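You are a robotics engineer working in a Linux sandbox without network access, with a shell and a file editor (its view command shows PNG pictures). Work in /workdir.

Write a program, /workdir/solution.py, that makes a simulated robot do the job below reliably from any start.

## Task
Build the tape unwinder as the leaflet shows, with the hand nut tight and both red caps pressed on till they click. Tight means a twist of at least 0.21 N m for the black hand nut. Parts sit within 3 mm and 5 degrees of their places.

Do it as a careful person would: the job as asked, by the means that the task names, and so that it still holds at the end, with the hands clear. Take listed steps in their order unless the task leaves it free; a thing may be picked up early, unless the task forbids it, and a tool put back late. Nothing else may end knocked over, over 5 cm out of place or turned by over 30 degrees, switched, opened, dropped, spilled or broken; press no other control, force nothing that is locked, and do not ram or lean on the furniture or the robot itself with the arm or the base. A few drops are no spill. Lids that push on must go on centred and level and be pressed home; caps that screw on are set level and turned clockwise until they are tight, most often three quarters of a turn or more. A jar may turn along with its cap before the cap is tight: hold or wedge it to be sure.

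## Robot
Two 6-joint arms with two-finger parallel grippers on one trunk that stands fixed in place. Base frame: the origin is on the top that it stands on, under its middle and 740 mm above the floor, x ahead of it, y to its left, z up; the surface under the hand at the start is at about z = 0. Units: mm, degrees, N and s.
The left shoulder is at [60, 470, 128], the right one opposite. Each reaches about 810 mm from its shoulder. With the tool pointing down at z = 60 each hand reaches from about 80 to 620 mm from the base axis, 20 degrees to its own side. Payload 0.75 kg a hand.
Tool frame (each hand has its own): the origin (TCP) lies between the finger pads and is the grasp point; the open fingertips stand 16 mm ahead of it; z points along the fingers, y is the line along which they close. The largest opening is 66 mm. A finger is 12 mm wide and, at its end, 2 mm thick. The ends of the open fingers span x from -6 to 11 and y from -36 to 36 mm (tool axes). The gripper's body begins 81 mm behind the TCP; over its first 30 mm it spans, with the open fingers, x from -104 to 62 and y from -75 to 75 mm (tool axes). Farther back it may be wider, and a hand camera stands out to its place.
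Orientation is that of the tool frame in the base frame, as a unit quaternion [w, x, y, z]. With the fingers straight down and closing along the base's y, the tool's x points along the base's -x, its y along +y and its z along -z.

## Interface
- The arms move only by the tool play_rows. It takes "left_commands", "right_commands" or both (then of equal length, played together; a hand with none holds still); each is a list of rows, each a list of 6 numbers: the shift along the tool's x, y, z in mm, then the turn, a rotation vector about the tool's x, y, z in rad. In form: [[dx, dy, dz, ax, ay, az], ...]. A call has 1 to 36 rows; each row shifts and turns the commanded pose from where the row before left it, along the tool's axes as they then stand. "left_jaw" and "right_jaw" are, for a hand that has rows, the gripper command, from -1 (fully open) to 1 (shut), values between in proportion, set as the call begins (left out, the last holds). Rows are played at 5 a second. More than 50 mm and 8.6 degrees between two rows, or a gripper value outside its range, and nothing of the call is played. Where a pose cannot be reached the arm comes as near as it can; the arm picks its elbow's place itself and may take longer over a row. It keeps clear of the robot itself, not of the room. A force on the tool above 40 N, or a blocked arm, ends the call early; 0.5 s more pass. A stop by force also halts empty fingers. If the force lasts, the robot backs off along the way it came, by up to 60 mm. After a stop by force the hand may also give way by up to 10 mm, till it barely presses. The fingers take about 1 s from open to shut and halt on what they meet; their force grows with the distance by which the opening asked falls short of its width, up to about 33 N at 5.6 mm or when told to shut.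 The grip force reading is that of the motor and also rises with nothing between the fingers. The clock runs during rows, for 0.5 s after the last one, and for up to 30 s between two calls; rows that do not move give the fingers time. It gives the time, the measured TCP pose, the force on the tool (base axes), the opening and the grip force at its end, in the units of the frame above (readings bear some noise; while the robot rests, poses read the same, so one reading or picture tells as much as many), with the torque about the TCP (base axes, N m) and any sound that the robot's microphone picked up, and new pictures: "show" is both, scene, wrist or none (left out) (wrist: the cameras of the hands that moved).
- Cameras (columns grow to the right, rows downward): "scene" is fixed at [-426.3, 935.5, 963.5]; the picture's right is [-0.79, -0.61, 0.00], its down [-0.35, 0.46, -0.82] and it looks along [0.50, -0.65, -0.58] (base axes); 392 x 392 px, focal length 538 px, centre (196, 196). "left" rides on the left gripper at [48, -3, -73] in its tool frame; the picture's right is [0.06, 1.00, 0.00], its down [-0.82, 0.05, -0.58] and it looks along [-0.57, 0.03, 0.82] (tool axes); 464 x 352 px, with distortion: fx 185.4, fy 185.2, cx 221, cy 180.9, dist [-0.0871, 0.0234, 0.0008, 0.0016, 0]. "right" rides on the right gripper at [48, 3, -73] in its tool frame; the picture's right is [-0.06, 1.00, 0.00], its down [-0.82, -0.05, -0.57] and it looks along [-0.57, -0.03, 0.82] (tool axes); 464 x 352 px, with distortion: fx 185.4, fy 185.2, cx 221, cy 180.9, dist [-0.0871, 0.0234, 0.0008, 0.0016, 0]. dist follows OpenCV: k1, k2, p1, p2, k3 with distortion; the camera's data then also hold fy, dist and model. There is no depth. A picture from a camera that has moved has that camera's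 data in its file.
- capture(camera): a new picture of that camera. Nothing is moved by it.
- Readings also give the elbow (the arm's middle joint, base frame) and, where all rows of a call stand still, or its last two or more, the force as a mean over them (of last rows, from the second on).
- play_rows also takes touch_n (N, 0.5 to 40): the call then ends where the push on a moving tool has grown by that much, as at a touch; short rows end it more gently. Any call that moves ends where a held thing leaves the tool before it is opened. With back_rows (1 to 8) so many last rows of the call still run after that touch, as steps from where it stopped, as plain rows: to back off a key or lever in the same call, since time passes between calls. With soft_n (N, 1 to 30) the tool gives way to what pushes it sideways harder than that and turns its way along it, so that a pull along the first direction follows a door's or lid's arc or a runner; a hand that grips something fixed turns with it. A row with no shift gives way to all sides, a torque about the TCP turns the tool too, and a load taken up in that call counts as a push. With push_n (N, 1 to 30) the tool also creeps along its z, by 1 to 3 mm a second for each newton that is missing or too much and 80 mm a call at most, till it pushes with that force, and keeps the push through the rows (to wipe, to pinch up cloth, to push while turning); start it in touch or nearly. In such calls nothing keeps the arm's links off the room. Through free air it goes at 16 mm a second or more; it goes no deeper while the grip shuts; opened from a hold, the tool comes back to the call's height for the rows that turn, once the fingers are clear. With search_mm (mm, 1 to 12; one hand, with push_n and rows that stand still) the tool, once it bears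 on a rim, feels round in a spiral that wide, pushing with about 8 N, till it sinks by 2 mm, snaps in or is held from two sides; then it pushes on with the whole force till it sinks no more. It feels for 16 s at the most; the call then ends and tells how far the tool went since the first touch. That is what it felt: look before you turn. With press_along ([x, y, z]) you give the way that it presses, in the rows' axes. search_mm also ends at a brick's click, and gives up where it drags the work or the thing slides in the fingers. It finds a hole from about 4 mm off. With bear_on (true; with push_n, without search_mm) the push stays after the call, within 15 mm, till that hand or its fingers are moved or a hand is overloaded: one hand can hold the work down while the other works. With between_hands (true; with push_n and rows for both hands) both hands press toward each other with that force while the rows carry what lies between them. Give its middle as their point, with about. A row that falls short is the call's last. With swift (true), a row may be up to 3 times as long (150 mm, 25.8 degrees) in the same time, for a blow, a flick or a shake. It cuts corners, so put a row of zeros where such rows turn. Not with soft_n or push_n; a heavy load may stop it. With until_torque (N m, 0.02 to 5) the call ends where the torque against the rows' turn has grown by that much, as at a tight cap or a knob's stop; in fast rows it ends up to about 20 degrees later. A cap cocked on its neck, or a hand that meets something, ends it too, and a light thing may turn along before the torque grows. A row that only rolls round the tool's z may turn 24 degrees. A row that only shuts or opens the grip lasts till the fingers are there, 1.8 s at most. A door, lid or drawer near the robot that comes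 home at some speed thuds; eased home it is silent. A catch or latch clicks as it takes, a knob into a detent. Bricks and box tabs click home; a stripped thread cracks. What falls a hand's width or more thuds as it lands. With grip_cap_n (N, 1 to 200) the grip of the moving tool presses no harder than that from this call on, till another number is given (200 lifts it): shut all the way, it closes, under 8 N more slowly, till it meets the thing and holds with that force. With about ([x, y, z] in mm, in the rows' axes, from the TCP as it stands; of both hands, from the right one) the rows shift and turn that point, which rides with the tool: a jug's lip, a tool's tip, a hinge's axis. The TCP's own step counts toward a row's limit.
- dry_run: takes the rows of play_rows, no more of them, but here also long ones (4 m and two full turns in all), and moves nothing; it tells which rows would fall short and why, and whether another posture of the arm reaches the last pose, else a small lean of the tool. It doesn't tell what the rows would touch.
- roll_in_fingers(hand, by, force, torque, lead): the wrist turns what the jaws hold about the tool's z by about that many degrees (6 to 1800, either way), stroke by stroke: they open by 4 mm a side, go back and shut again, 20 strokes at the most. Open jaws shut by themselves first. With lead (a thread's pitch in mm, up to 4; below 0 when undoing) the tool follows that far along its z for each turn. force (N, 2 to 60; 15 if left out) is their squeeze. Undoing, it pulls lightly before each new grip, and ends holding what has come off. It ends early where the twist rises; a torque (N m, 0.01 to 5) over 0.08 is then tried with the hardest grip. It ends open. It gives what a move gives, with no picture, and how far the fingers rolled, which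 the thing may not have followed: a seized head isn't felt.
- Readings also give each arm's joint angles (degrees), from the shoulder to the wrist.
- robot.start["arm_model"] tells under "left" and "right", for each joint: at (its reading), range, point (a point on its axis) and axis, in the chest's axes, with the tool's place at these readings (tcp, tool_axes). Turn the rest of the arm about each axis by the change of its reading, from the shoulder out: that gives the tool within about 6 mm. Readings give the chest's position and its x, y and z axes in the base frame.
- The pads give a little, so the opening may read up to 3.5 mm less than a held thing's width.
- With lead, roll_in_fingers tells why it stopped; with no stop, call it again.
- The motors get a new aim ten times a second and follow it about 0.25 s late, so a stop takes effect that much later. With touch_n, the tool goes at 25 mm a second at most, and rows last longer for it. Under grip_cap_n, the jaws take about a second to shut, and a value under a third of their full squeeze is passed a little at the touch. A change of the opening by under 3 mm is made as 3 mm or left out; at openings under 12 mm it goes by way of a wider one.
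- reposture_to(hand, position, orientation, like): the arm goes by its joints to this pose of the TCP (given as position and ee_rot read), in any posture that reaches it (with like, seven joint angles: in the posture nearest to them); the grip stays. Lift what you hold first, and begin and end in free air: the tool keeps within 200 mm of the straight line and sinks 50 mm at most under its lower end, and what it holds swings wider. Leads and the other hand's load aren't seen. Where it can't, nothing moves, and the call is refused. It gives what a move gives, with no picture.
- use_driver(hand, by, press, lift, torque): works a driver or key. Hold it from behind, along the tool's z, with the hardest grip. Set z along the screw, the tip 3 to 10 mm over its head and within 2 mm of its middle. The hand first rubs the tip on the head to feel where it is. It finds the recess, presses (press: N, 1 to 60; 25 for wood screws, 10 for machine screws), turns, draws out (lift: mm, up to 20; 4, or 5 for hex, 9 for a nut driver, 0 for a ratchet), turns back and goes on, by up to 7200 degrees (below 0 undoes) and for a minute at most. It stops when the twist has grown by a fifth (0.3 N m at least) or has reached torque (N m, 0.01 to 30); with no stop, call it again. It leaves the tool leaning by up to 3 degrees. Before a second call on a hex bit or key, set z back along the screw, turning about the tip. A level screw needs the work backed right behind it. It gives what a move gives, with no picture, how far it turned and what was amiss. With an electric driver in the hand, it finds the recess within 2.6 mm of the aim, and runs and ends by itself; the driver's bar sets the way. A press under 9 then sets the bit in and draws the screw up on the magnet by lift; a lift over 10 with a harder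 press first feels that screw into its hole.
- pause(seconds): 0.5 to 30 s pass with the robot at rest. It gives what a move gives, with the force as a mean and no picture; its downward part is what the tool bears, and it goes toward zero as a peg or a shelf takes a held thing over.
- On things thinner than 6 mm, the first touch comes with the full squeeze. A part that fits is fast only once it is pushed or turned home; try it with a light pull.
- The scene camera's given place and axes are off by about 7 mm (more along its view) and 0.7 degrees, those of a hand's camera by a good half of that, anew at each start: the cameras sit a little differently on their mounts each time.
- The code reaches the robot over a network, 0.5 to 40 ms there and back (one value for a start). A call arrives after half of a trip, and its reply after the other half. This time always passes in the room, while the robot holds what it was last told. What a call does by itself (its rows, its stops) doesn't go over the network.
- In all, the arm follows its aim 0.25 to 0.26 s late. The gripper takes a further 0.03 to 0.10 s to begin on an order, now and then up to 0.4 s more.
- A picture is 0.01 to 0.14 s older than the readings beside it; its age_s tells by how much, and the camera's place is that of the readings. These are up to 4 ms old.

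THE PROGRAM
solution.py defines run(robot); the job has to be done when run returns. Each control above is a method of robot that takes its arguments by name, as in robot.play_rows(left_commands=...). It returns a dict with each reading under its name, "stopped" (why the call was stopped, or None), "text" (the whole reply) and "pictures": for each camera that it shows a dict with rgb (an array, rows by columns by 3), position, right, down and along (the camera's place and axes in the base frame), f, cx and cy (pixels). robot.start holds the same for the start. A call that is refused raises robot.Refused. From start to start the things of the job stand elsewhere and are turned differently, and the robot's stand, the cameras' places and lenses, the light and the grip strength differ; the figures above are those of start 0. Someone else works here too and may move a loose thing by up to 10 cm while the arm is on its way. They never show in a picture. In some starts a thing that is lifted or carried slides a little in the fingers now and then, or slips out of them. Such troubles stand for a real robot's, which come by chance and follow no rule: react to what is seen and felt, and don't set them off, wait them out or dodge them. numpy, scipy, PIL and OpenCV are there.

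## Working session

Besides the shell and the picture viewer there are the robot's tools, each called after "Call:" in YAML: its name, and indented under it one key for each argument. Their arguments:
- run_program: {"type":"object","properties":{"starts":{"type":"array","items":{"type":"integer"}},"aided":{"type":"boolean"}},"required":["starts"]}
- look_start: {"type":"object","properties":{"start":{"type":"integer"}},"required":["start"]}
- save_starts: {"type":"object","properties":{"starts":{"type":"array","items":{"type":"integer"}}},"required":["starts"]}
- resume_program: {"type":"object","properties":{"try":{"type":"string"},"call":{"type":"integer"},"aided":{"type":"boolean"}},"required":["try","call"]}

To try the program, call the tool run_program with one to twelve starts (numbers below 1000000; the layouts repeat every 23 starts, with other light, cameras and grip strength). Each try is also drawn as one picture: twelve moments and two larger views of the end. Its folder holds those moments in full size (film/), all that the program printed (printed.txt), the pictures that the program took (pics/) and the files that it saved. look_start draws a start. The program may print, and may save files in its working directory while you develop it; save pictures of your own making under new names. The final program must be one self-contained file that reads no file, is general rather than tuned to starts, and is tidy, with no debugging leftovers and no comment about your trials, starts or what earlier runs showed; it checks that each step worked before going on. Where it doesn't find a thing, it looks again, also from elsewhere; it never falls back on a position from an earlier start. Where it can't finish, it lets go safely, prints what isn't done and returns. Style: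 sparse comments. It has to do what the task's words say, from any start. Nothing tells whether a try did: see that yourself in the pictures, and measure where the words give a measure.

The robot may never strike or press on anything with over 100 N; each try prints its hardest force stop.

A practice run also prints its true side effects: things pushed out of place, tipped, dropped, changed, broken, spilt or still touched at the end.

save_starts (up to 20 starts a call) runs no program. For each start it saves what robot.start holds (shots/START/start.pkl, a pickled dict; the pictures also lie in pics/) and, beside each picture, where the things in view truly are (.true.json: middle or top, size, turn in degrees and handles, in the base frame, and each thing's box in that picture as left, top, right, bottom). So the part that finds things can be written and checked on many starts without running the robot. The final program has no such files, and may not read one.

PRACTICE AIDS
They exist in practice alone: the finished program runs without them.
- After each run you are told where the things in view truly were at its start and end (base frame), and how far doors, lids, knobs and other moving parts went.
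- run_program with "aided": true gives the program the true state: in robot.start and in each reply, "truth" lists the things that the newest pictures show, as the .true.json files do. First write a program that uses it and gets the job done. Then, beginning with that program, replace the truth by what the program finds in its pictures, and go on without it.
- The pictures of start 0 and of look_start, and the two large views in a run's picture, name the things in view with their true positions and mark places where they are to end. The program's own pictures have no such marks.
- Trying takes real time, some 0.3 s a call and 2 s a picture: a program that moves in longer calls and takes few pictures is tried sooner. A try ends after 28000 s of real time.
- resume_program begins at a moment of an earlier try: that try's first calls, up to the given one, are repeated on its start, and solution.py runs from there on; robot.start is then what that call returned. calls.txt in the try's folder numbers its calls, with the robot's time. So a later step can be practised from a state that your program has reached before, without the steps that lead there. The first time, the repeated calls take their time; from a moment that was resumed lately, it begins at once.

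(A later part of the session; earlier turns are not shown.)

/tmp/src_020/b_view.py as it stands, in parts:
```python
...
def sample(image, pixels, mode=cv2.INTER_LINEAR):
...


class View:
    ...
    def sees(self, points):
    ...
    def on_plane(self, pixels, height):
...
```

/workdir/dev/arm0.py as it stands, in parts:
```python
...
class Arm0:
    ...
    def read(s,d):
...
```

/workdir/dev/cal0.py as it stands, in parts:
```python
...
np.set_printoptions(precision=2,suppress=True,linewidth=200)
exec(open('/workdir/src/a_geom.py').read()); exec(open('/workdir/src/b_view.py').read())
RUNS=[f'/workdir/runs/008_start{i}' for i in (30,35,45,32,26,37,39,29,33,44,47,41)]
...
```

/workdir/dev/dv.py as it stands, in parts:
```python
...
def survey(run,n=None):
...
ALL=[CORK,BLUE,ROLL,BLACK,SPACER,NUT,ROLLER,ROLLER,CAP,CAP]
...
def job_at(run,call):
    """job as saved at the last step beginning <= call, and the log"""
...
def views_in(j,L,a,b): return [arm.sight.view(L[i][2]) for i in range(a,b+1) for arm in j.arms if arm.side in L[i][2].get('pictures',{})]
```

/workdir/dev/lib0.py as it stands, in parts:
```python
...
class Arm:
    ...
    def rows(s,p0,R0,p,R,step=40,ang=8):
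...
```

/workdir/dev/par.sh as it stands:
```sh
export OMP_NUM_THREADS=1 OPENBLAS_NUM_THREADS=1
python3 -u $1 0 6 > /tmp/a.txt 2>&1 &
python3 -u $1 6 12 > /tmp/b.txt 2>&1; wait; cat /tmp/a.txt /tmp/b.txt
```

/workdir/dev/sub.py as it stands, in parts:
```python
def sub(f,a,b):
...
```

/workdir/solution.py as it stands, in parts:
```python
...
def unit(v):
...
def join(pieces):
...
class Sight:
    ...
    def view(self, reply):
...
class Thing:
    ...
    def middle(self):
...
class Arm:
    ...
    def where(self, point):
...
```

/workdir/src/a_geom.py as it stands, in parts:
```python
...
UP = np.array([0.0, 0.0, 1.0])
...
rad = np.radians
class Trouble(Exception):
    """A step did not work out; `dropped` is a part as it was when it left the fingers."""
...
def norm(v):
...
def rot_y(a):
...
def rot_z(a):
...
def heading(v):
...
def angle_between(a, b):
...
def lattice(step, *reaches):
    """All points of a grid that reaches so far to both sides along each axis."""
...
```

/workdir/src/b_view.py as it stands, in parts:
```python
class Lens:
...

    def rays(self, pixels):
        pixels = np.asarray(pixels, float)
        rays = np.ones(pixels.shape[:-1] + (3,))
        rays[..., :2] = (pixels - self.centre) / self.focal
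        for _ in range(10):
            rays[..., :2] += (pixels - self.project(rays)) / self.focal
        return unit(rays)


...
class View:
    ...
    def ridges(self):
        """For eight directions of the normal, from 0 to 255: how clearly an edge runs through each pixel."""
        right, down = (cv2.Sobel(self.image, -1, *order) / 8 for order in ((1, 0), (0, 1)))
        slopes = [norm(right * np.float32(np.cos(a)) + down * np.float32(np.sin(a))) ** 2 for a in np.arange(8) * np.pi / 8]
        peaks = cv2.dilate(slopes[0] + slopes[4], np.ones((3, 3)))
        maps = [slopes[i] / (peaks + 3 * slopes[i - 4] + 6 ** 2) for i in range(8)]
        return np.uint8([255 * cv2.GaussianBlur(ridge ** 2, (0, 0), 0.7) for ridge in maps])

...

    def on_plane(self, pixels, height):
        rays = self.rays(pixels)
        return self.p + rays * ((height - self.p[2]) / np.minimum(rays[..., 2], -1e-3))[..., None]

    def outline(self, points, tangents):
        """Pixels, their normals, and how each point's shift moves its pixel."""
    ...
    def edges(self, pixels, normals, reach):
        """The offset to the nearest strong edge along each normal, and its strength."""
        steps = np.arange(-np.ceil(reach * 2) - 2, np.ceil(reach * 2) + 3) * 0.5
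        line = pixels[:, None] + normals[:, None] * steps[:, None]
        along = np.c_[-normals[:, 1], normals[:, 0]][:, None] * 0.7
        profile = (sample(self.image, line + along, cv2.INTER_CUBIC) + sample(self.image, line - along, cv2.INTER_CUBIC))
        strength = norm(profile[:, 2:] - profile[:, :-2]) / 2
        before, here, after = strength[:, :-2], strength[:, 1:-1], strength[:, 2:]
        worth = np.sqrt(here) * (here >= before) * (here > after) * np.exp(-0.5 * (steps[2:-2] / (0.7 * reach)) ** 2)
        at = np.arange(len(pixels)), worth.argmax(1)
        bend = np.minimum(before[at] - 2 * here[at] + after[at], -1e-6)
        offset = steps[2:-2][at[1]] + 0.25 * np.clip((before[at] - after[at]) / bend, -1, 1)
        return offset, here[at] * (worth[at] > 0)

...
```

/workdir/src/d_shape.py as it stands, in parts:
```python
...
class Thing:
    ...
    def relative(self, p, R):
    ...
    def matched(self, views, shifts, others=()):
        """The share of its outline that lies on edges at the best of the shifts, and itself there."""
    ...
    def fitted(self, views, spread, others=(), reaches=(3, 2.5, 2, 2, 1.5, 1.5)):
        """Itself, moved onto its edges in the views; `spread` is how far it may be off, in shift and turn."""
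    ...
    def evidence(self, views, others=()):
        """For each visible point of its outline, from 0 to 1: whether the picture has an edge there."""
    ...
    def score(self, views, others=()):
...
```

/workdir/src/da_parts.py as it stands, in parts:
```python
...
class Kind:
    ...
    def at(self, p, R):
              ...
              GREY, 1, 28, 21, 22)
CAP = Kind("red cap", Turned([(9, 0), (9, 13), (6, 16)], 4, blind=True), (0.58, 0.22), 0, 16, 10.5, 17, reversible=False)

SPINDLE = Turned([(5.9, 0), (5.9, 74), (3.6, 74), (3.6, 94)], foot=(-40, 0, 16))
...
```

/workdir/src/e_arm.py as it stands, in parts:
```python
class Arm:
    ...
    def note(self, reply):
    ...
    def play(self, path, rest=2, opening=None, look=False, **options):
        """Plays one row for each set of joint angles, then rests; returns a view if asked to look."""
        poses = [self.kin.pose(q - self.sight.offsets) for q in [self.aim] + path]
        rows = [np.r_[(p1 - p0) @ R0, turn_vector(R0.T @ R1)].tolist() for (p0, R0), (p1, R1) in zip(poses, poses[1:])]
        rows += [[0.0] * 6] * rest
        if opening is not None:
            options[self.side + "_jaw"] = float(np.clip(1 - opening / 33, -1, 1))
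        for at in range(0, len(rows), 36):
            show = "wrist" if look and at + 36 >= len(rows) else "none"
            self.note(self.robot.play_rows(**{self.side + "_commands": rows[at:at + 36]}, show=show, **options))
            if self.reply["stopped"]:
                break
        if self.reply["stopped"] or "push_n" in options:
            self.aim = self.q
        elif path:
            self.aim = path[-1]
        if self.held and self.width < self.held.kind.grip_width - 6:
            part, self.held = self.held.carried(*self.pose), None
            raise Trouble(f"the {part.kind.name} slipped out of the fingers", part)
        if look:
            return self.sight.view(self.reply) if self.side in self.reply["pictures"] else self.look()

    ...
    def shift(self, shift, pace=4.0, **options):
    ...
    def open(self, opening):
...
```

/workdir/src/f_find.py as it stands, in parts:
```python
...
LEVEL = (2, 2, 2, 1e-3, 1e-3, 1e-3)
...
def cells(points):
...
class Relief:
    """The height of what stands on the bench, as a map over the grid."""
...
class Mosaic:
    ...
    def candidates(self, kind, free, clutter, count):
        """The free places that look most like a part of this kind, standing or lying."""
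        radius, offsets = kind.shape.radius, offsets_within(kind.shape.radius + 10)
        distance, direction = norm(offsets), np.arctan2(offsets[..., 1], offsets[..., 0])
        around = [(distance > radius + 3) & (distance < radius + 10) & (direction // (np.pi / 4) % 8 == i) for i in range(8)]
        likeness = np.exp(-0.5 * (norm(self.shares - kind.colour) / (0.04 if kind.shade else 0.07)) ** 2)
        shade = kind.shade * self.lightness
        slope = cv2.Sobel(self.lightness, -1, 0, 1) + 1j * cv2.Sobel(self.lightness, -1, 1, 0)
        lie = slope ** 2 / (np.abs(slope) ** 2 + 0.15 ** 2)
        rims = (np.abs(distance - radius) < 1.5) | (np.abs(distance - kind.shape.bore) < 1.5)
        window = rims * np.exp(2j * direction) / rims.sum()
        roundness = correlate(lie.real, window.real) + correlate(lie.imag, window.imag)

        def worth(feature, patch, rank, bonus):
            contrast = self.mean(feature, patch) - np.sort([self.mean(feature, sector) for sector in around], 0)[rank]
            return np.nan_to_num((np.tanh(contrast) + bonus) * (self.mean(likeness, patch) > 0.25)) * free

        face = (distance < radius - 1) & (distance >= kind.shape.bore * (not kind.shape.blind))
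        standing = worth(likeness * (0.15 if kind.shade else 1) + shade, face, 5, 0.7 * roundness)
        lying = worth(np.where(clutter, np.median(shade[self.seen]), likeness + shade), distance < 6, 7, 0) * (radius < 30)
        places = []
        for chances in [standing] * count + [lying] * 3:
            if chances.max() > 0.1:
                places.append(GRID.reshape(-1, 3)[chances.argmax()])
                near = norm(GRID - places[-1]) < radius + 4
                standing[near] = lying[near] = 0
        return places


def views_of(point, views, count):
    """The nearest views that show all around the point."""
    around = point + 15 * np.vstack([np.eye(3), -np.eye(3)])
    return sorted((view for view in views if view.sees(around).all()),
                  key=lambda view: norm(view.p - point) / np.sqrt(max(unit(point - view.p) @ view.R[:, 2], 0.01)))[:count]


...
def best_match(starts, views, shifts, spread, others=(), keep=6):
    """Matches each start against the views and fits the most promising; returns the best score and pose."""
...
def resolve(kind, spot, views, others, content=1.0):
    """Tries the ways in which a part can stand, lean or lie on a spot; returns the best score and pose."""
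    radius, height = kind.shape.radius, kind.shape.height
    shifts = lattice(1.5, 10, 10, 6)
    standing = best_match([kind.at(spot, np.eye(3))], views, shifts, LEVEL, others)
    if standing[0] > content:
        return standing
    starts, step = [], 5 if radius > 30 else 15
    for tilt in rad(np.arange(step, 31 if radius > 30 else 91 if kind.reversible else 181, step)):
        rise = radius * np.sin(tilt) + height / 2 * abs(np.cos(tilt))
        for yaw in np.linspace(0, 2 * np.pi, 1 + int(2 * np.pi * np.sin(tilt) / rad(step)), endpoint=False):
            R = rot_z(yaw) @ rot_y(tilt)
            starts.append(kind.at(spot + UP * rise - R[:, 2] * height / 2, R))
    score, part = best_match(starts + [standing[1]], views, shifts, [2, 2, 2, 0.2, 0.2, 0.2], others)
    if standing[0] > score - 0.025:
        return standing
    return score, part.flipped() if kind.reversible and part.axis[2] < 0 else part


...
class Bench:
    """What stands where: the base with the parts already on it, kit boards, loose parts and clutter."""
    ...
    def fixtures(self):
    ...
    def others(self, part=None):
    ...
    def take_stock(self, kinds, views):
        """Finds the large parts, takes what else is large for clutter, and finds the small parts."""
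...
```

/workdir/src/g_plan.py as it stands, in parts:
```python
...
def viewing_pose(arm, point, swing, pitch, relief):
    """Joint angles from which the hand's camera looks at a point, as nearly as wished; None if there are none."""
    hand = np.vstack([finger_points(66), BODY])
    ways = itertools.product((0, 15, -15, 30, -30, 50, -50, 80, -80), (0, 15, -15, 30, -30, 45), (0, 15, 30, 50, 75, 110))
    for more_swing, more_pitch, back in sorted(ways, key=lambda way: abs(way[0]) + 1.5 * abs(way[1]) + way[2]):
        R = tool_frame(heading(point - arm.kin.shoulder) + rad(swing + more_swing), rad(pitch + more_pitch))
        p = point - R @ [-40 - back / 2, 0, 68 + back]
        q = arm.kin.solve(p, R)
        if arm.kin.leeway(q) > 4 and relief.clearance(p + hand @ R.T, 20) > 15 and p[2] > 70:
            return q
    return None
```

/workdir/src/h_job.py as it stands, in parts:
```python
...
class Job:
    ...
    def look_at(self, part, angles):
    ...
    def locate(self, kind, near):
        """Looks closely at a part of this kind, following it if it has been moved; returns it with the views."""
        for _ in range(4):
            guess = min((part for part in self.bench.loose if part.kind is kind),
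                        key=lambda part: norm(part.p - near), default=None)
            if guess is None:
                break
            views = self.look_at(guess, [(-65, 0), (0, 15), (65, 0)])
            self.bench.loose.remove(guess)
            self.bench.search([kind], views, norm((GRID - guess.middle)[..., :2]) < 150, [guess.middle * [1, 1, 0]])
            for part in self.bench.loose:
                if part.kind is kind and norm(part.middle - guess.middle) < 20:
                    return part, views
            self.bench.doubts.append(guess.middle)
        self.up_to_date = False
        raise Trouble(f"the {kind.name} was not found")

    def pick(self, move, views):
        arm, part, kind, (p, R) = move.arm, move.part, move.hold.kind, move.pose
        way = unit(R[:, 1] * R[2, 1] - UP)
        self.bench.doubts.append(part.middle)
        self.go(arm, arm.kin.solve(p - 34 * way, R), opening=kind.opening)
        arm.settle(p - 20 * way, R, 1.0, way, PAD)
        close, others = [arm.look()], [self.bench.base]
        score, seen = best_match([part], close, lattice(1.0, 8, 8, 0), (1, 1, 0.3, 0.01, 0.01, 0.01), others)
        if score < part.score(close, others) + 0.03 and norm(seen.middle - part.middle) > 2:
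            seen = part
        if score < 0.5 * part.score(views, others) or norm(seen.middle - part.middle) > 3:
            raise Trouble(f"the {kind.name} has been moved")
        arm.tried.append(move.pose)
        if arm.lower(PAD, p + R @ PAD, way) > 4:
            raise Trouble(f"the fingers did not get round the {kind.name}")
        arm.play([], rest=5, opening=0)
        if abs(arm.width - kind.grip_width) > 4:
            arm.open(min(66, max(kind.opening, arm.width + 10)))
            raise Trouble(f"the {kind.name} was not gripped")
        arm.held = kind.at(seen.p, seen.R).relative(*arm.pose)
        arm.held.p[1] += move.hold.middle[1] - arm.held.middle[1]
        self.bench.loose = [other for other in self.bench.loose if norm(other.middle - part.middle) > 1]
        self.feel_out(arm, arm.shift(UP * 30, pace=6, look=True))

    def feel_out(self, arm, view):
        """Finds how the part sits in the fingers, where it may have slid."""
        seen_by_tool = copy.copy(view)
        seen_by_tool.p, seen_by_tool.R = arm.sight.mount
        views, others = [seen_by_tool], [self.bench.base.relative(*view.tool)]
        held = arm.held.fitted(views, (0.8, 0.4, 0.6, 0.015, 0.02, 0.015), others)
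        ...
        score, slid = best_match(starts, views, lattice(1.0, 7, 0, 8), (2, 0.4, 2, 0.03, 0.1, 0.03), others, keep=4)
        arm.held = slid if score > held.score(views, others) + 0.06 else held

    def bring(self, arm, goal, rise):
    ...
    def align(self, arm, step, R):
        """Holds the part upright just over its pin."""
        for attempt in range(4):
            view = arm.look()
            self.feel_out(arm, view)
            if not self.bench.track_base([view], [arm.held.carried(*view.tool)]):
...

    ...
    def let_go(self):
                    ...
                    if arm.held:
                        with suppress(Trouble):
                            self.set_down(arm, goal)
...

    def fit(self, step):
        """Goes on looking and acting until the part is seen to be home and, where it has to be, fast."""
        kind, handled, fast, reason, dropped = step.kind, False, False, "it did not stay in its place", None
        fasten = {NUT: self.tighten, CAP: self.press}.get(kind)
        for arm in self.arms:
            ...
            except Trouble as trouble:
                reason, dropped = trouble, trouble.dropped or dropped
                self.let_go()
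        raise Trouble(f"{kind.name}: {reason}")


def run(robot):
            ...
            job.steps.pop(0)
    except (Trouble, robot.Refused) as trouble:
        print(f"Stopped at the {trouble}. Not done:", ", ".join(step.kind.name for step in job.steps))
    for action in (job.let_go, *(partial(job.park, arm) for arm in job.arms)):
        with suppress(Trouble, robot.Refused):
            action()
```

View /tmp/m.png

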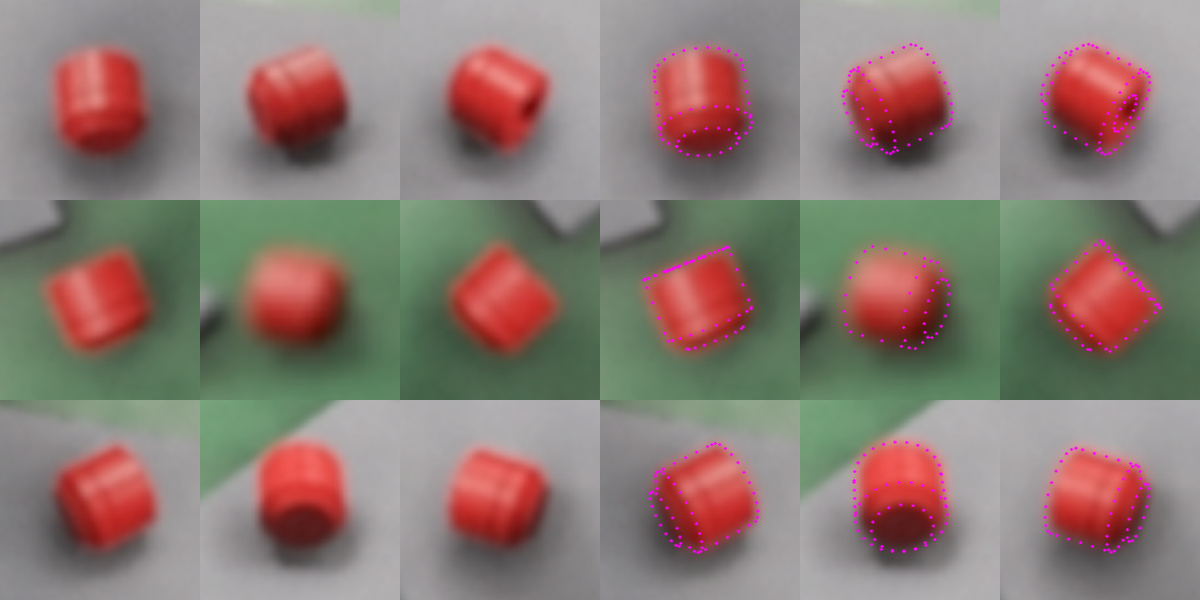

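```bash
cd /workdir; cat > dev/t_cap.py <<'E'
exec(open('/workdir/dev/dv.py').read())
import re
runs=sorted(os.path.basename(r) for r in glob.glob('/workdir/runs/019_*')+glob.glob('/workdir/runs/02*'))
def loose_score(t,V,others,s=0.8):
    e=np.concatenate([t.fitted([v],(s,s,s,1e-3,1e-3,1e-3),others,(2.5,2,1.5)).evidence([v],others) for v in V]); return e.sum()/(len(e)+10)
n=0
for run in runs[int(sys.argv[1]!='0')::2]:
    kind=None; todo=[]
    for line in open(f'/workdir/runs/{run}/log.txt'):
        m=re.match(r'\s*(\d+)\s+===== (.*) t=',line)
        if m: kind=next(k for k in ALL if k.name==m[2])
        m=re.match(r'\s*(\d+)\s+search ([-*\d. ]+) ?\[(.*?)\] tilt ([\d.]+) (\[\(.*)',line)
        if m and kind is CAP:
            c=np.array(m[3].split(),float); t=min(eval(m[5]),key=lambda t:norm(c-t[0]))
            if norm(c-t[0])<12:
                n+=1
                if t[1]>5 or n%8==0: todo.append((int(m[1]),c,t[1],float(m[4])))
    for call,c,tilt,was in todo[:4]:
        j,L=job_at(run,call); b=j.bench; b.loose=[]; a=call
        while L[a-1][2].get('pictures') and call-a<2: a-=1
        V=views_in(j,L,a,call); O=b.others(); kind=CAP
        if len(V)<2 or len(V)>3: continue
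        spot=np.r_[c[:2],Relief(b.fixtures()).height[cells(c)]]
        radius, height = kind.shape.radius, kind.shape.height; shifts = lattice(1.5, 10, 10, 6); starts=[]; step=15
        standing = best_match([kind.at(spot, np.eye(3))], V, shifts, LEVEL, O)
        for tl in rad(np.arange(step,181,step)):
            rise = radius * np.sin(tl) + height / 2 * abs(np.cos(tl))
            for yaw in np.linspace(0, 2 * np.pi, 1 + int(2 * np.pi * np.sin(tl) / rad(step)), endpoint=False):
                R = rot_z(yaw) @ rot_y(tl); starts.append(kind.at(spot + UP * rise - R[:, 2] * height / 2, R))
        M=sorted((s.matched(V,shifts,O) for s in starts+[standing[1]]),key=lambda e:-e[0])
        F=[t.fitted(V,[2,2,2,.2,.2,.2],O) for _,t in M[:24]]; S=np.array([t.score(V,O) for t in F]); Ls=np.array([loose_score(t,V,O) for t in F]); T=np.array([angle_between(t.axis,UP) for t in F])
        def pick(x,k):
            i=x[:k].argmax(); riv=[x[q] for q in range(k) if angle_between(F[q].axis,F[i].axis)>35]
            return f'{T[i]:3.0f}/{np.degrees(heading(F[i].axis)):4.0f} {x[i]:.2f}-{max(riv+[0]):.2f}'
        print(run[4:],call,'true',tilt,'was',round(was),f'stand {standing[0]:.2f}/{loose_score(standing[1],V,O):.2f} |',pick(S,6),'|',pick(S,24),'|',pick(Ls,6),'|',pick(Ls,24),flush=True)
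E
timeout 560 bash dev/par.sh dev/t_cap.py >/dev/null; cat /tmp/a.txt /tmp/b.txt
```

```text
start102 462 true 90 was 97 stand 0.36/0.36 |  88/  75 0.45-0.37 |  88/  75 0.45-0.37 |  88/  75 0.45-0.39 |  88/  75 0.45-0.41
start102 465 true 90 was 89 stand 0.33/0.34 |  89/  77 0.51-0.45 |  89/  77 0.51-0.45 |  89/  77 0.54-0.46 |  89/  77 0.54-0.46
start102 488 true 90 was 90 stand 0.31/0.32 |  89/  59 0.47-0.37 |  89/  59 0.47-0.39 |  89/  59 0.51-0.39 |  89/  59 0.51-0.41
start108 444 true 0 was 0 stand 0.61/0.73 |   1/ 128 0.61-0.53 |   1/ 128 0.61-0.53 |   1/ 128 0.73-0.60 |   1/ 128 0.73-0.60
start108 458 true 180 was 179 stand 0.55/0.60 | 179/ -71 0.68-0.55 | 179/ -71 0.68-0.55 | 179/ -71 0.72-0.59 | 179/ -71 0.72-0.59
start108 461 true 180 was 178 stand 0.59/0.63 | 178/-101 0.68-0.60 | 179/  14 0.68-0.60 | 178/-101 0.72-0.62 | 179/  14 0.73-0.62
start108 521 true 90 was 90 stand 0.29/0.30 |  90/  41 0.44-0.42 |  90/  41 0.44-0.42 |  90/  41 0.52-0.43 |  90/  41 0.52-0.43
start110 398 true 90 was 86 stand 0.28/0.28 |  87/  33 0.45-0.35 |  87/  33 0.45-0.38 |  87/  33 0.46-0.36 |  87/  33 0.46-0.38
start110 401 true 90 was 88 stand 0.33/0.33 |  88/  35 0.52-0.40 |  88/  35 0.52-0.42 |  89/  34 0.52-0.41 |  89/  34 0.52-0.42
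start110 417 true 90 was 88 stand 0.32/0.31 |  88/  40 0.49-0.38 |  88/  40 0.49-0.38 |  88/  40 0.50-0.38 |  88/  40 0.50-0.38
start110 442 true 90 was 89 stand 0.34/0.35 |  89/  78 0.45-0.35 |  89/  78 0.45-0.35 |  89/  78 0.46-0.35 |  89/  78 0.46-0.36
start114 538 true 0 was 0 stand 0.71/0.71 |   2/-164 0.71-0.59 |   2/-179 0.71-0.59 |   2/-164 0.72-0.59 |   2/-164 0.72-0.59
start116 465 true 90 was 93 stand 0.37/0.36 |  93/-111 0.57-0.42 |  93/-111 0.57-0.42 |  93/-111 0.58-0.44 |  93/-111 0.58-0.44
start116 468 true 90 was 93 stand 0.31/0.32 |  93/-111 0.57-0.45 |  93/-111 0.57-0.45 |  93/-111 0.58-0.46 |  93/-111 0.58-0.46
start116 492 true 90 was 89 stand 0.32/0.34 |  88/ -94 0.48-0.40 |  88/ -94 0.48-0.40 |  88/ -94 0.52-0.42 |  88/ -94 0.52-0.42
start122 606 true 0 was 0 stand 0.68/0.70 |   2/-146 0.68-0.57 |   2/ 171 0.68-0.57 |   2/-146 0.70-0.58 |   2/ 171 0.70-0.58
start140 422 true 0 was 0 stand 0.62/0.62 |   2/-172 0.62-0.52 |   3/-159 0.62-0.52 |   2/-172 0.63-0.53 |   3/-159 0.63-0.53
start103 489 true 90 was 90 stand 0.34/0.35 |  90/ 127 0.45-0.36 |  90/ 127 0.45-0.38 |  90/ 127 0.45-0.38 |  90/ 127 0.45-0.38
start103 492 true 90 was 89 stand 0.35/0.37 |  89/ 125 0.49-0.43 |  89/ 125 0.49-0.43 |  89/ 125 0.51-0.44 |  89/ 125 0.51-0.44
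start103 516 true 90 was 90 stand 0.33/0.34 |  90/ -38 0.53-0.35 |  90/ -38 0.53-0.39 |  90/ -38 0.54-0.35 |  90/ -38 0.54-0.40
start103 556 true 0 was 0 stand 0.69/0.74 |   1/ 131 0.70-0.60 |   1/ 131 0.70-0.60 |   1/ 131 0.74-0.62 |   1/ 131 0.74-0.62
start107 417 true 90 was 88 stand 0.28/0.29 |  87/  89 0.47-0.34 |  87/  89 0.47-0.37 |  87/  89 0.47-0.35 |  87/  89 0.47-0.38
start107 440 true 90 was 90 stand 0.34/0.35 |  90/ 103 0.47-0.35 |  90/ 103 0.47-0.38 |  90/ 103 0.48-0.36 |  90/ 103 0.48-0.38
start107 451 true 90 was 89 stand 0.33/0.33 |  89/ 103 0.47-0.34 |  89/ 103 0.47-0.38 |  89/ 103 0.50-0.35 |  89/ 103 0.50-0.39
start107 464 true 90 was 88 stand 0.35/0.35 |  88/ 103 0.46-0.35 |  88/ 103 0.46-0.39 |  88/ 103 0.49-0.35 |  88/ 103 0.49-0.40
start113 511 true 0 was 0 stand 0.69/0.72 |   1/ 142 0.70-0.59 |   1/ 160 0.70-0.60 |   1/ 142 0.73-0.62 |   1/ 142 0.73-0.62
start127 425 true 90 was 91 stand 0.31/0.32 |  91/ 175 0.42-0.35 |  91/ 175 0.42-0.35 |  91/ 175 0.42-0.36 |  91/ 175 0.42-0.36
start127 448 true 90 was 89 stand 0.31/0.33 |  89/ -40 0.46-0.32 |  89/ -40 0.46-0.37 |  89/ -38 0.47-0.33 |  89/ -38 0.47-0.37
start131 546 true 90 was 90 stand 0.30/0.30 |  90/  88 0.39-0.34 |  90/  88 0.39-0.34 |  90/  88 0.41-0.34 |  90/  88 0.41-0.34
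start131 549 true 90 was 90 stand 0.31/0.32 |  90/  87 0.39-0.37 |  90/  87 0.39-0.37 |  90/  87 0.39-0.37 |  90/  87 0.39-0.37
start131 573 true 90 was 90 stand 0.31/0.32 |  89/ -48 0.44-0.33 |  89/ -48 0.44-0.37 |  89/ -48 0.45-0.33 |  89/ -48 0.45-0.37
start137 402 true 180 was 177 stand 0.53/0.57 | 177/ 137 0.62-0.54 | 177/ 137 0.62-0.54 | 177/ 137 0.64-0.58 | 177/ 137 0.64-0.58
start137 405 true 180 was 179 stand 0.56/0.59 | 179/ 134 0.65-0.55 | 179/ -58 0.65-0.55 | 179/ 134 0.70-0.58 | 179/ 134 0.70-0.58
start137 429 true 180 was 178 stand 0.58/0.59 | 178/-156 0.67-0.58 | 178/-156 0.67-0.58 | 178/-156 0.68-0.60 | 178/-156 0.68-0.60
start137 453 true 90 was 90 stand 0.31/0.33 |  89/ -47 0.54-0.34 |  89/ -47 0.54-0.41 |  89/ -47 0.55-0.35 |  89/ -47 0.55-0.41
start144 434 true 90 was 94 stand 0.30/0.31 |  94/-178 0.46-0.35 |  94/-176 0.47-0.35 |  94/-178 0.47-0.36 |  94/-176 0.48-0.36
start144 455 true 90 was 0 stand 0.33/0.34 |   2/-169 0.33-0.31 |  92/ 133 0.35-0.33 |   2/-169 0.34-0.32 |  92/ 133 0.36-0.34
start144 526 true 180 was 178 stand 0.40/0.40 | 174/ 164 0.59-0.00 | 174/ 164 0.59-0.49 | 174/ 164 0.59-0.00 | 174/-144 0.59-0.49
start144 531 true 180 was 179 stand 0.53/0.54 | 178/ -16 0.67-0.53 | 178/ -16 0.67-0.53 | 179/   8 0.70-0.54 | 179/   8 0.70-0.54
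```

```bash
cd /workdir; cat > /tmp/p.py <<'E'
exec(open('/workdir/dev/sub.py').read())
sub('h_job.py','''        for _ in range(4):
            guess = min(''','''        for attempt in range(4):
            guess = min(''')
sub('h_job.py','''            views = self.look_at(guess, [(-65, 0), (0, 15), (65, 0)])
''','''            views = self.look_at(guess, np.add([(-65, 0), (0, 15), (65, 0)], (15 * (attempt % 2), 0)))
''')
sub('h_job.py','''            for part in self.bench.loose:
                if part.kind is kind and norm(part.middle - guess.middle) < 20:
                    return part, views
            self.bench.doubts.append(guess.middle)
''','''            there = [part for part in self.bench.loose if part.kind is kind and norm(part.middle - guess.middle) < 20]
            if not there:
                self.bench.doubts.append(guess.middle)
            elif attempt or there[0].score(views, [self.bench.base]) > 0.38:
                return there[0], views
''')
sub('f_find.py','[2, 2, 2, 0.2, 0.2, 0.2], others)','[2, 2, 2, 0.2, 0.2, 0.2], others, keep=9)')
sub('h_job.py','''        self.feel_out(arm, arm.shift(UP * 30, pace=6, look=True))
''','''        if self.feel_out(arm, arm.shift(UP * 30, pace=6, look=True)) < 0.2:
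            raise Trouble(f"the {kind.name} does not sit in the fingers as it should")
''')
sub('h_job.py','''where it may have slid."""''','''where it may have slid; returns the score of that."""''')
sub('h_job.py','''        arm.held = slid if score > held.score(views, others) + 0.06 else held
''','''        arm.held = slid if score > max(held.score(views, others) + 0.06, 0.3) else held
        return arm.held.score(views, others)
''')
E
python3 /tmp/p.py
cat > /tmp/n4.py <<'E'
import sys; sys.argv=['','0']
exec(open('/workdir/dev/dv.py').read())
j,L=job_at('021_start144',461); arm=j.arms[1]
V=views_in(j,L,453,455); s,part=best_match([CAP.at([427,-363,8],np.eye(3))],V,lattice(1.5,10,10,6),LEVEL)
arm.note(L[462][2]); arm.held=part.relative(*arm.pose); arm.held.p[1]=0; print(arm.held.p)
print(j.feel_out(arm,views_in(j,L,463,463)[0]),arm.held.p)
E
python3 /tmp/n4.py; grep -h -A3 " lower gap" runs/02*/log.txt runs/019*/log.txt | grep -B1 "width" | grep -oE "score [0-9.]+>[0-9.]+" | sed 's/.*>//' | sort -n | head -12 | tr '\n' ' '
```

```text
[ 2.25  0.   19.94]
0.045490582325809506 [ 2.52  0.08 19.98]
0.25 0.36 0.37 0.39 0.39 0.40 0.41 0.41 0.41 0.42 0.42 0.42 
```

```bash
cd /workdir; cat > /tmp/p.py <<'E'
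exec(open('/workdir/dev/sub.py').read())
sub('e_arm.py','''            self.note(self.robot.play_rows(**{self.side + "_commands": rows[at:at + 36]}, show=show, **options))
''','''            try:
                self.note(self.robot.play_rows(**{self.side + "_commands": rows[at:at + 36]}, show=show, **options))
            except self.robot.Refused as refusal:
                raise Trouble(f"a move was refused: {refusal}") from refusal
''')
sub('h_job.py','''    except (Trouble, robot.Refused) as trouble:
        print(f"Stopped at the {trouble}. Not done:", ", ".join(step.kind.name for step in job.steps))
''','''    except (Trouble, np.linalg.LinAlgError) as trouble:
        print(f"Stopped: {trouble}. Not done:", ", ".join(step.kind.name for step in job.steps))
''')
sub('h_job.py','with suppress(Trouble, robot.Refused):','with suppress(Trouble):')
sub('h_job.py','raise Trouble(f"{kind.name}: {reason}")','raise Trouble(reason)')
sub('h_job.py','''        kind, handled, fast, reason, dropped = step.kind, False, False, "it did not stay in its place", None
''','''        kind, handled, fast, dropped = step.kind, False, False, None
        reason = f"the {kind.name} is not home and fast"
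''')
sub('h_job.py','reason, dropped = trouble, trouble.dropped or dropped','reason, dropped = str(trouble), trouble.dropped or dropped')
E
python3 /tmp/p.py; bash dev/build.sh final
python3 - <<'E'
import ast,re,collections
s=open('/workdir/solution.py').read(); t=ast.parse(s)
words=collections.Counter(re.findall(r'[A-Za-z_]\w*',s))
names=set()
for n in ast.walk(t):
    if isinstance(n,(ast.FunctionDef,ast.ClassDef)): names.add(n.name)
    elif isinstance(n,ast.Name) and isinstance(n.ctx,ast.Store): names.add(n.id)
    elif isinstance(n,ast.Attribute) and isinstance(n.ctx,ast.Store): names.add(n.attr)
    elif isinstance(n,ast.alias): names.add((n.asname or n.name).split('.')[0])
    elif isinstance(n,ast.arg): names.add(n.arg)
print('once:',[n for n in names if words[n]<2])
for f in ast.walk(t):
    if isinstance(f,ast.FunctionDef):
        st={n.id for n in ast.walk(f) if isinstance(n,ast.Name) and isinstance(n.ctx,ast.Store)}|{a.arg for a in f.args.args}
        ld={n.id for n in ast.walk(f) if isinstance(n,ast.Name) and isinstance(n.ctx,ast.Load)}
        if st-ld-{'_','self'}: print(f.name,st-ld)
print([(i+1,len(l)) for i,l in enumerate(s.split('\n')) if len(l)>120])
E
grep -n "print\|open(\|truth\|#" solution.py
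```

```text
1693 solution.py
once: ['on_plane']
outline {'eye'}
[(206, 124), (245, 121), (712, 121), (976, 125), (991, 123), (1005, 122), (1320, 122)]
286:# The outline of a finger as the hand camera sees it: far edge, tip, near edge (tool axes, y from the pad).
679:    colour: tuple  # shares of red and green
680:    shade: int  # 1 if lighter than what it lies on, -1 if darker
681:    level: float  # the height at which it shows best from above
719:FOOTING = 550  # how far to each side the robot stands on its bench
801:    def open(self, opening):
1153:            if kind is NUT:  # black does not stand out on the black flange
1334:    seat: float  # the height of its foot when it is home
1335:    rest: float  # and when it is merely put on
1351:# Stations for the hand cameras: radius, azimuth, height, yaw, pitch, roll.
1465:            arm.open(min(66, max(kind.opening, arm.width + 10)))
1498:        arm.open(arm.held.kind.release)
1590:                arm.open(42)
1690:        print(f"Stopped: {trouble}. Not done:", ", ".join(step.kind.name for step in job.steps))
```

```bash
cd /workdir; cat > /tmp/p.py <<'E'
exec(open('/workdir/dev/sub.py').read())
sub('b_view.py','''    def on_plane(self, pixels, height):
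        rays = self.rays(pixels)
        return self.p + rays * ((height - self.p[2]) / np.minimum(rays[..., 2], -1e-3))[..., None]

''','')
sub('b_view.py','''    def rays(self, pixels):
        return self.lens.rays(pixels) @ self.R.T

''','')
sub('b_view.py','''        slopes = [norm(right * np.float32(np.cos(a)) + down * np.float32(np.sin(a))) ** 2 for a in np.arange(8) * np.pi / 8]
''','''        angles = np.float32(np.arange(8) * np.pi / 8)
        slopes = [norm(right * np.cos(a) + down * np.sin(a)) ** 2 for a in angles]
''')
sub('b_view.py','''profile = (sample(self.image, line + along, cv2.INTER_CUBIC) + sample(self.image, line - along, cv2.INTER_CUBIC))''','''profile = sample(self.image, line + along, cv2.INTER_CUBIC) + sample(self.image, line - along, cv2.INTER_CUBIC)''')
sub('da_parts.py','''(0.58, 0.22), 0, 16, 10.5, 17, reversible=False)''','''(0.58, 0.22), 0, 16, 10.5, 17,
           reversible=False)''')
sub('f_find.py','''        around = [(distance > radius + 3) & (distance < radius + 10) & (direction // (np.pi / 4) % 8 == i) for i in range(8)]
''','''        ring = (distance > radius + 3) & (distance < radius + 10)
        around = [ring & (direction // (np.pi / 4) % 8 == i) for i in range(8)]
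''')
sub('f_find.py','''        lying = worth(np.where(clutter, np.median(shade[self.seen]), likeness + shade), distance < 6, 7, 0) * (radius < 30)
''','''        uncluttered = np.where(clutter, np.median(shade[self.seen]), likeness + shade)
        lying = worth(uncluttered, distance < 6, 7, 0) * (radius < 30)
''')
sub('f_find.py','''    around = point + 15 * np.vstack([np.eye(3), -np.eye(3)])
    return sorted((view for view in views if view.sees(around).all()),
                  key=lambda view: norm(view.p - point) / np.sqrt(max(unit(point - view.p) @ view.R[:, 2], 0.01)))[:count]
''','''    def remoteness(view):
        return norm(view.p - point) / np.sqrt(max(unit(point - view.p) @ view.R[:, 2], 0.01))

    around = point + 15 * np.vstack([np.eye(3), -np.eye(3)])
    return sorted((view for view in views if view.sees(around).all()), key=remoteness)[:count]
''')
sub('g_plan.py','''    ways = itertools.product((0, 15, -15, 30, -30, 50, -50, 80, -80), (0, 15, -15, 30, -30, 45), (0, 15, 30, 50, 75, 110))
''','''    ways = itertools.product((0, 15, -15, 30, -30, 50, -50, 80, -80), (0, 15, -15, 30, -30, 45),
                             (0, 15, 30, 50, 75, 110))
''')
sub('h_job.py','''        """Goes on looking and acting until''','''        """Goes on looking and acting until''')
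E
python3 /tmp/p.py; grep -n "\.rays(" src/*.py; bash dev/build.sh final; awk 'length>120' solution.py | wc -l
cat > /tmp/n5.py <<'E'
import sys; sys.argv=['','0']
exec(open('/workdir/dev/dv.py').read())
run='/workdir/runs/021_start144'
S,V,C,truth=survey(run); B=Bench(C); B.take_stock(ALL,V)
print([(p.kind.name,p.middle.round(),round(angle_between(p.axis,UP))) for p in B.loose])
E
python3 /tmp/n5.py; cp solution.py /workdir/dev/final_022.py
```

```text
src/c_calib.py:29:        self.pixel_rays = self.lens.rays(np.stack(np.meshgrid(np.arange(columns), np.arange(rows)), -1))
src/c_calib.py:109:            found[i] = view.lens.rays([spot.pt for spot in spots]), np.sqrt(marks / marks.sum(1, keepdims=True))
1693 solution.py
0
[('blue flange', array([391., 248.,  22.]), 0), ('film roll', array([404., 416.,  24.]), 0), ('black flange', array([ 377., -390.,   22.]), 0), ('cork ring', array([258., 244.,  14.]), 0), ('hand nut', array([427., -93.,  10.]), 0), ('guide roller', array([182., -37.,  16.]), 0), ('guide roller', array([113., -82.,  16.]), 0), ('red cap', array([ 272., -352.,   17.]), 0), ('spacer collar', array([ 44., 284.,   5.]), 0), ('red cap', array([ 195., -422.,   10.]), 88)]
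```

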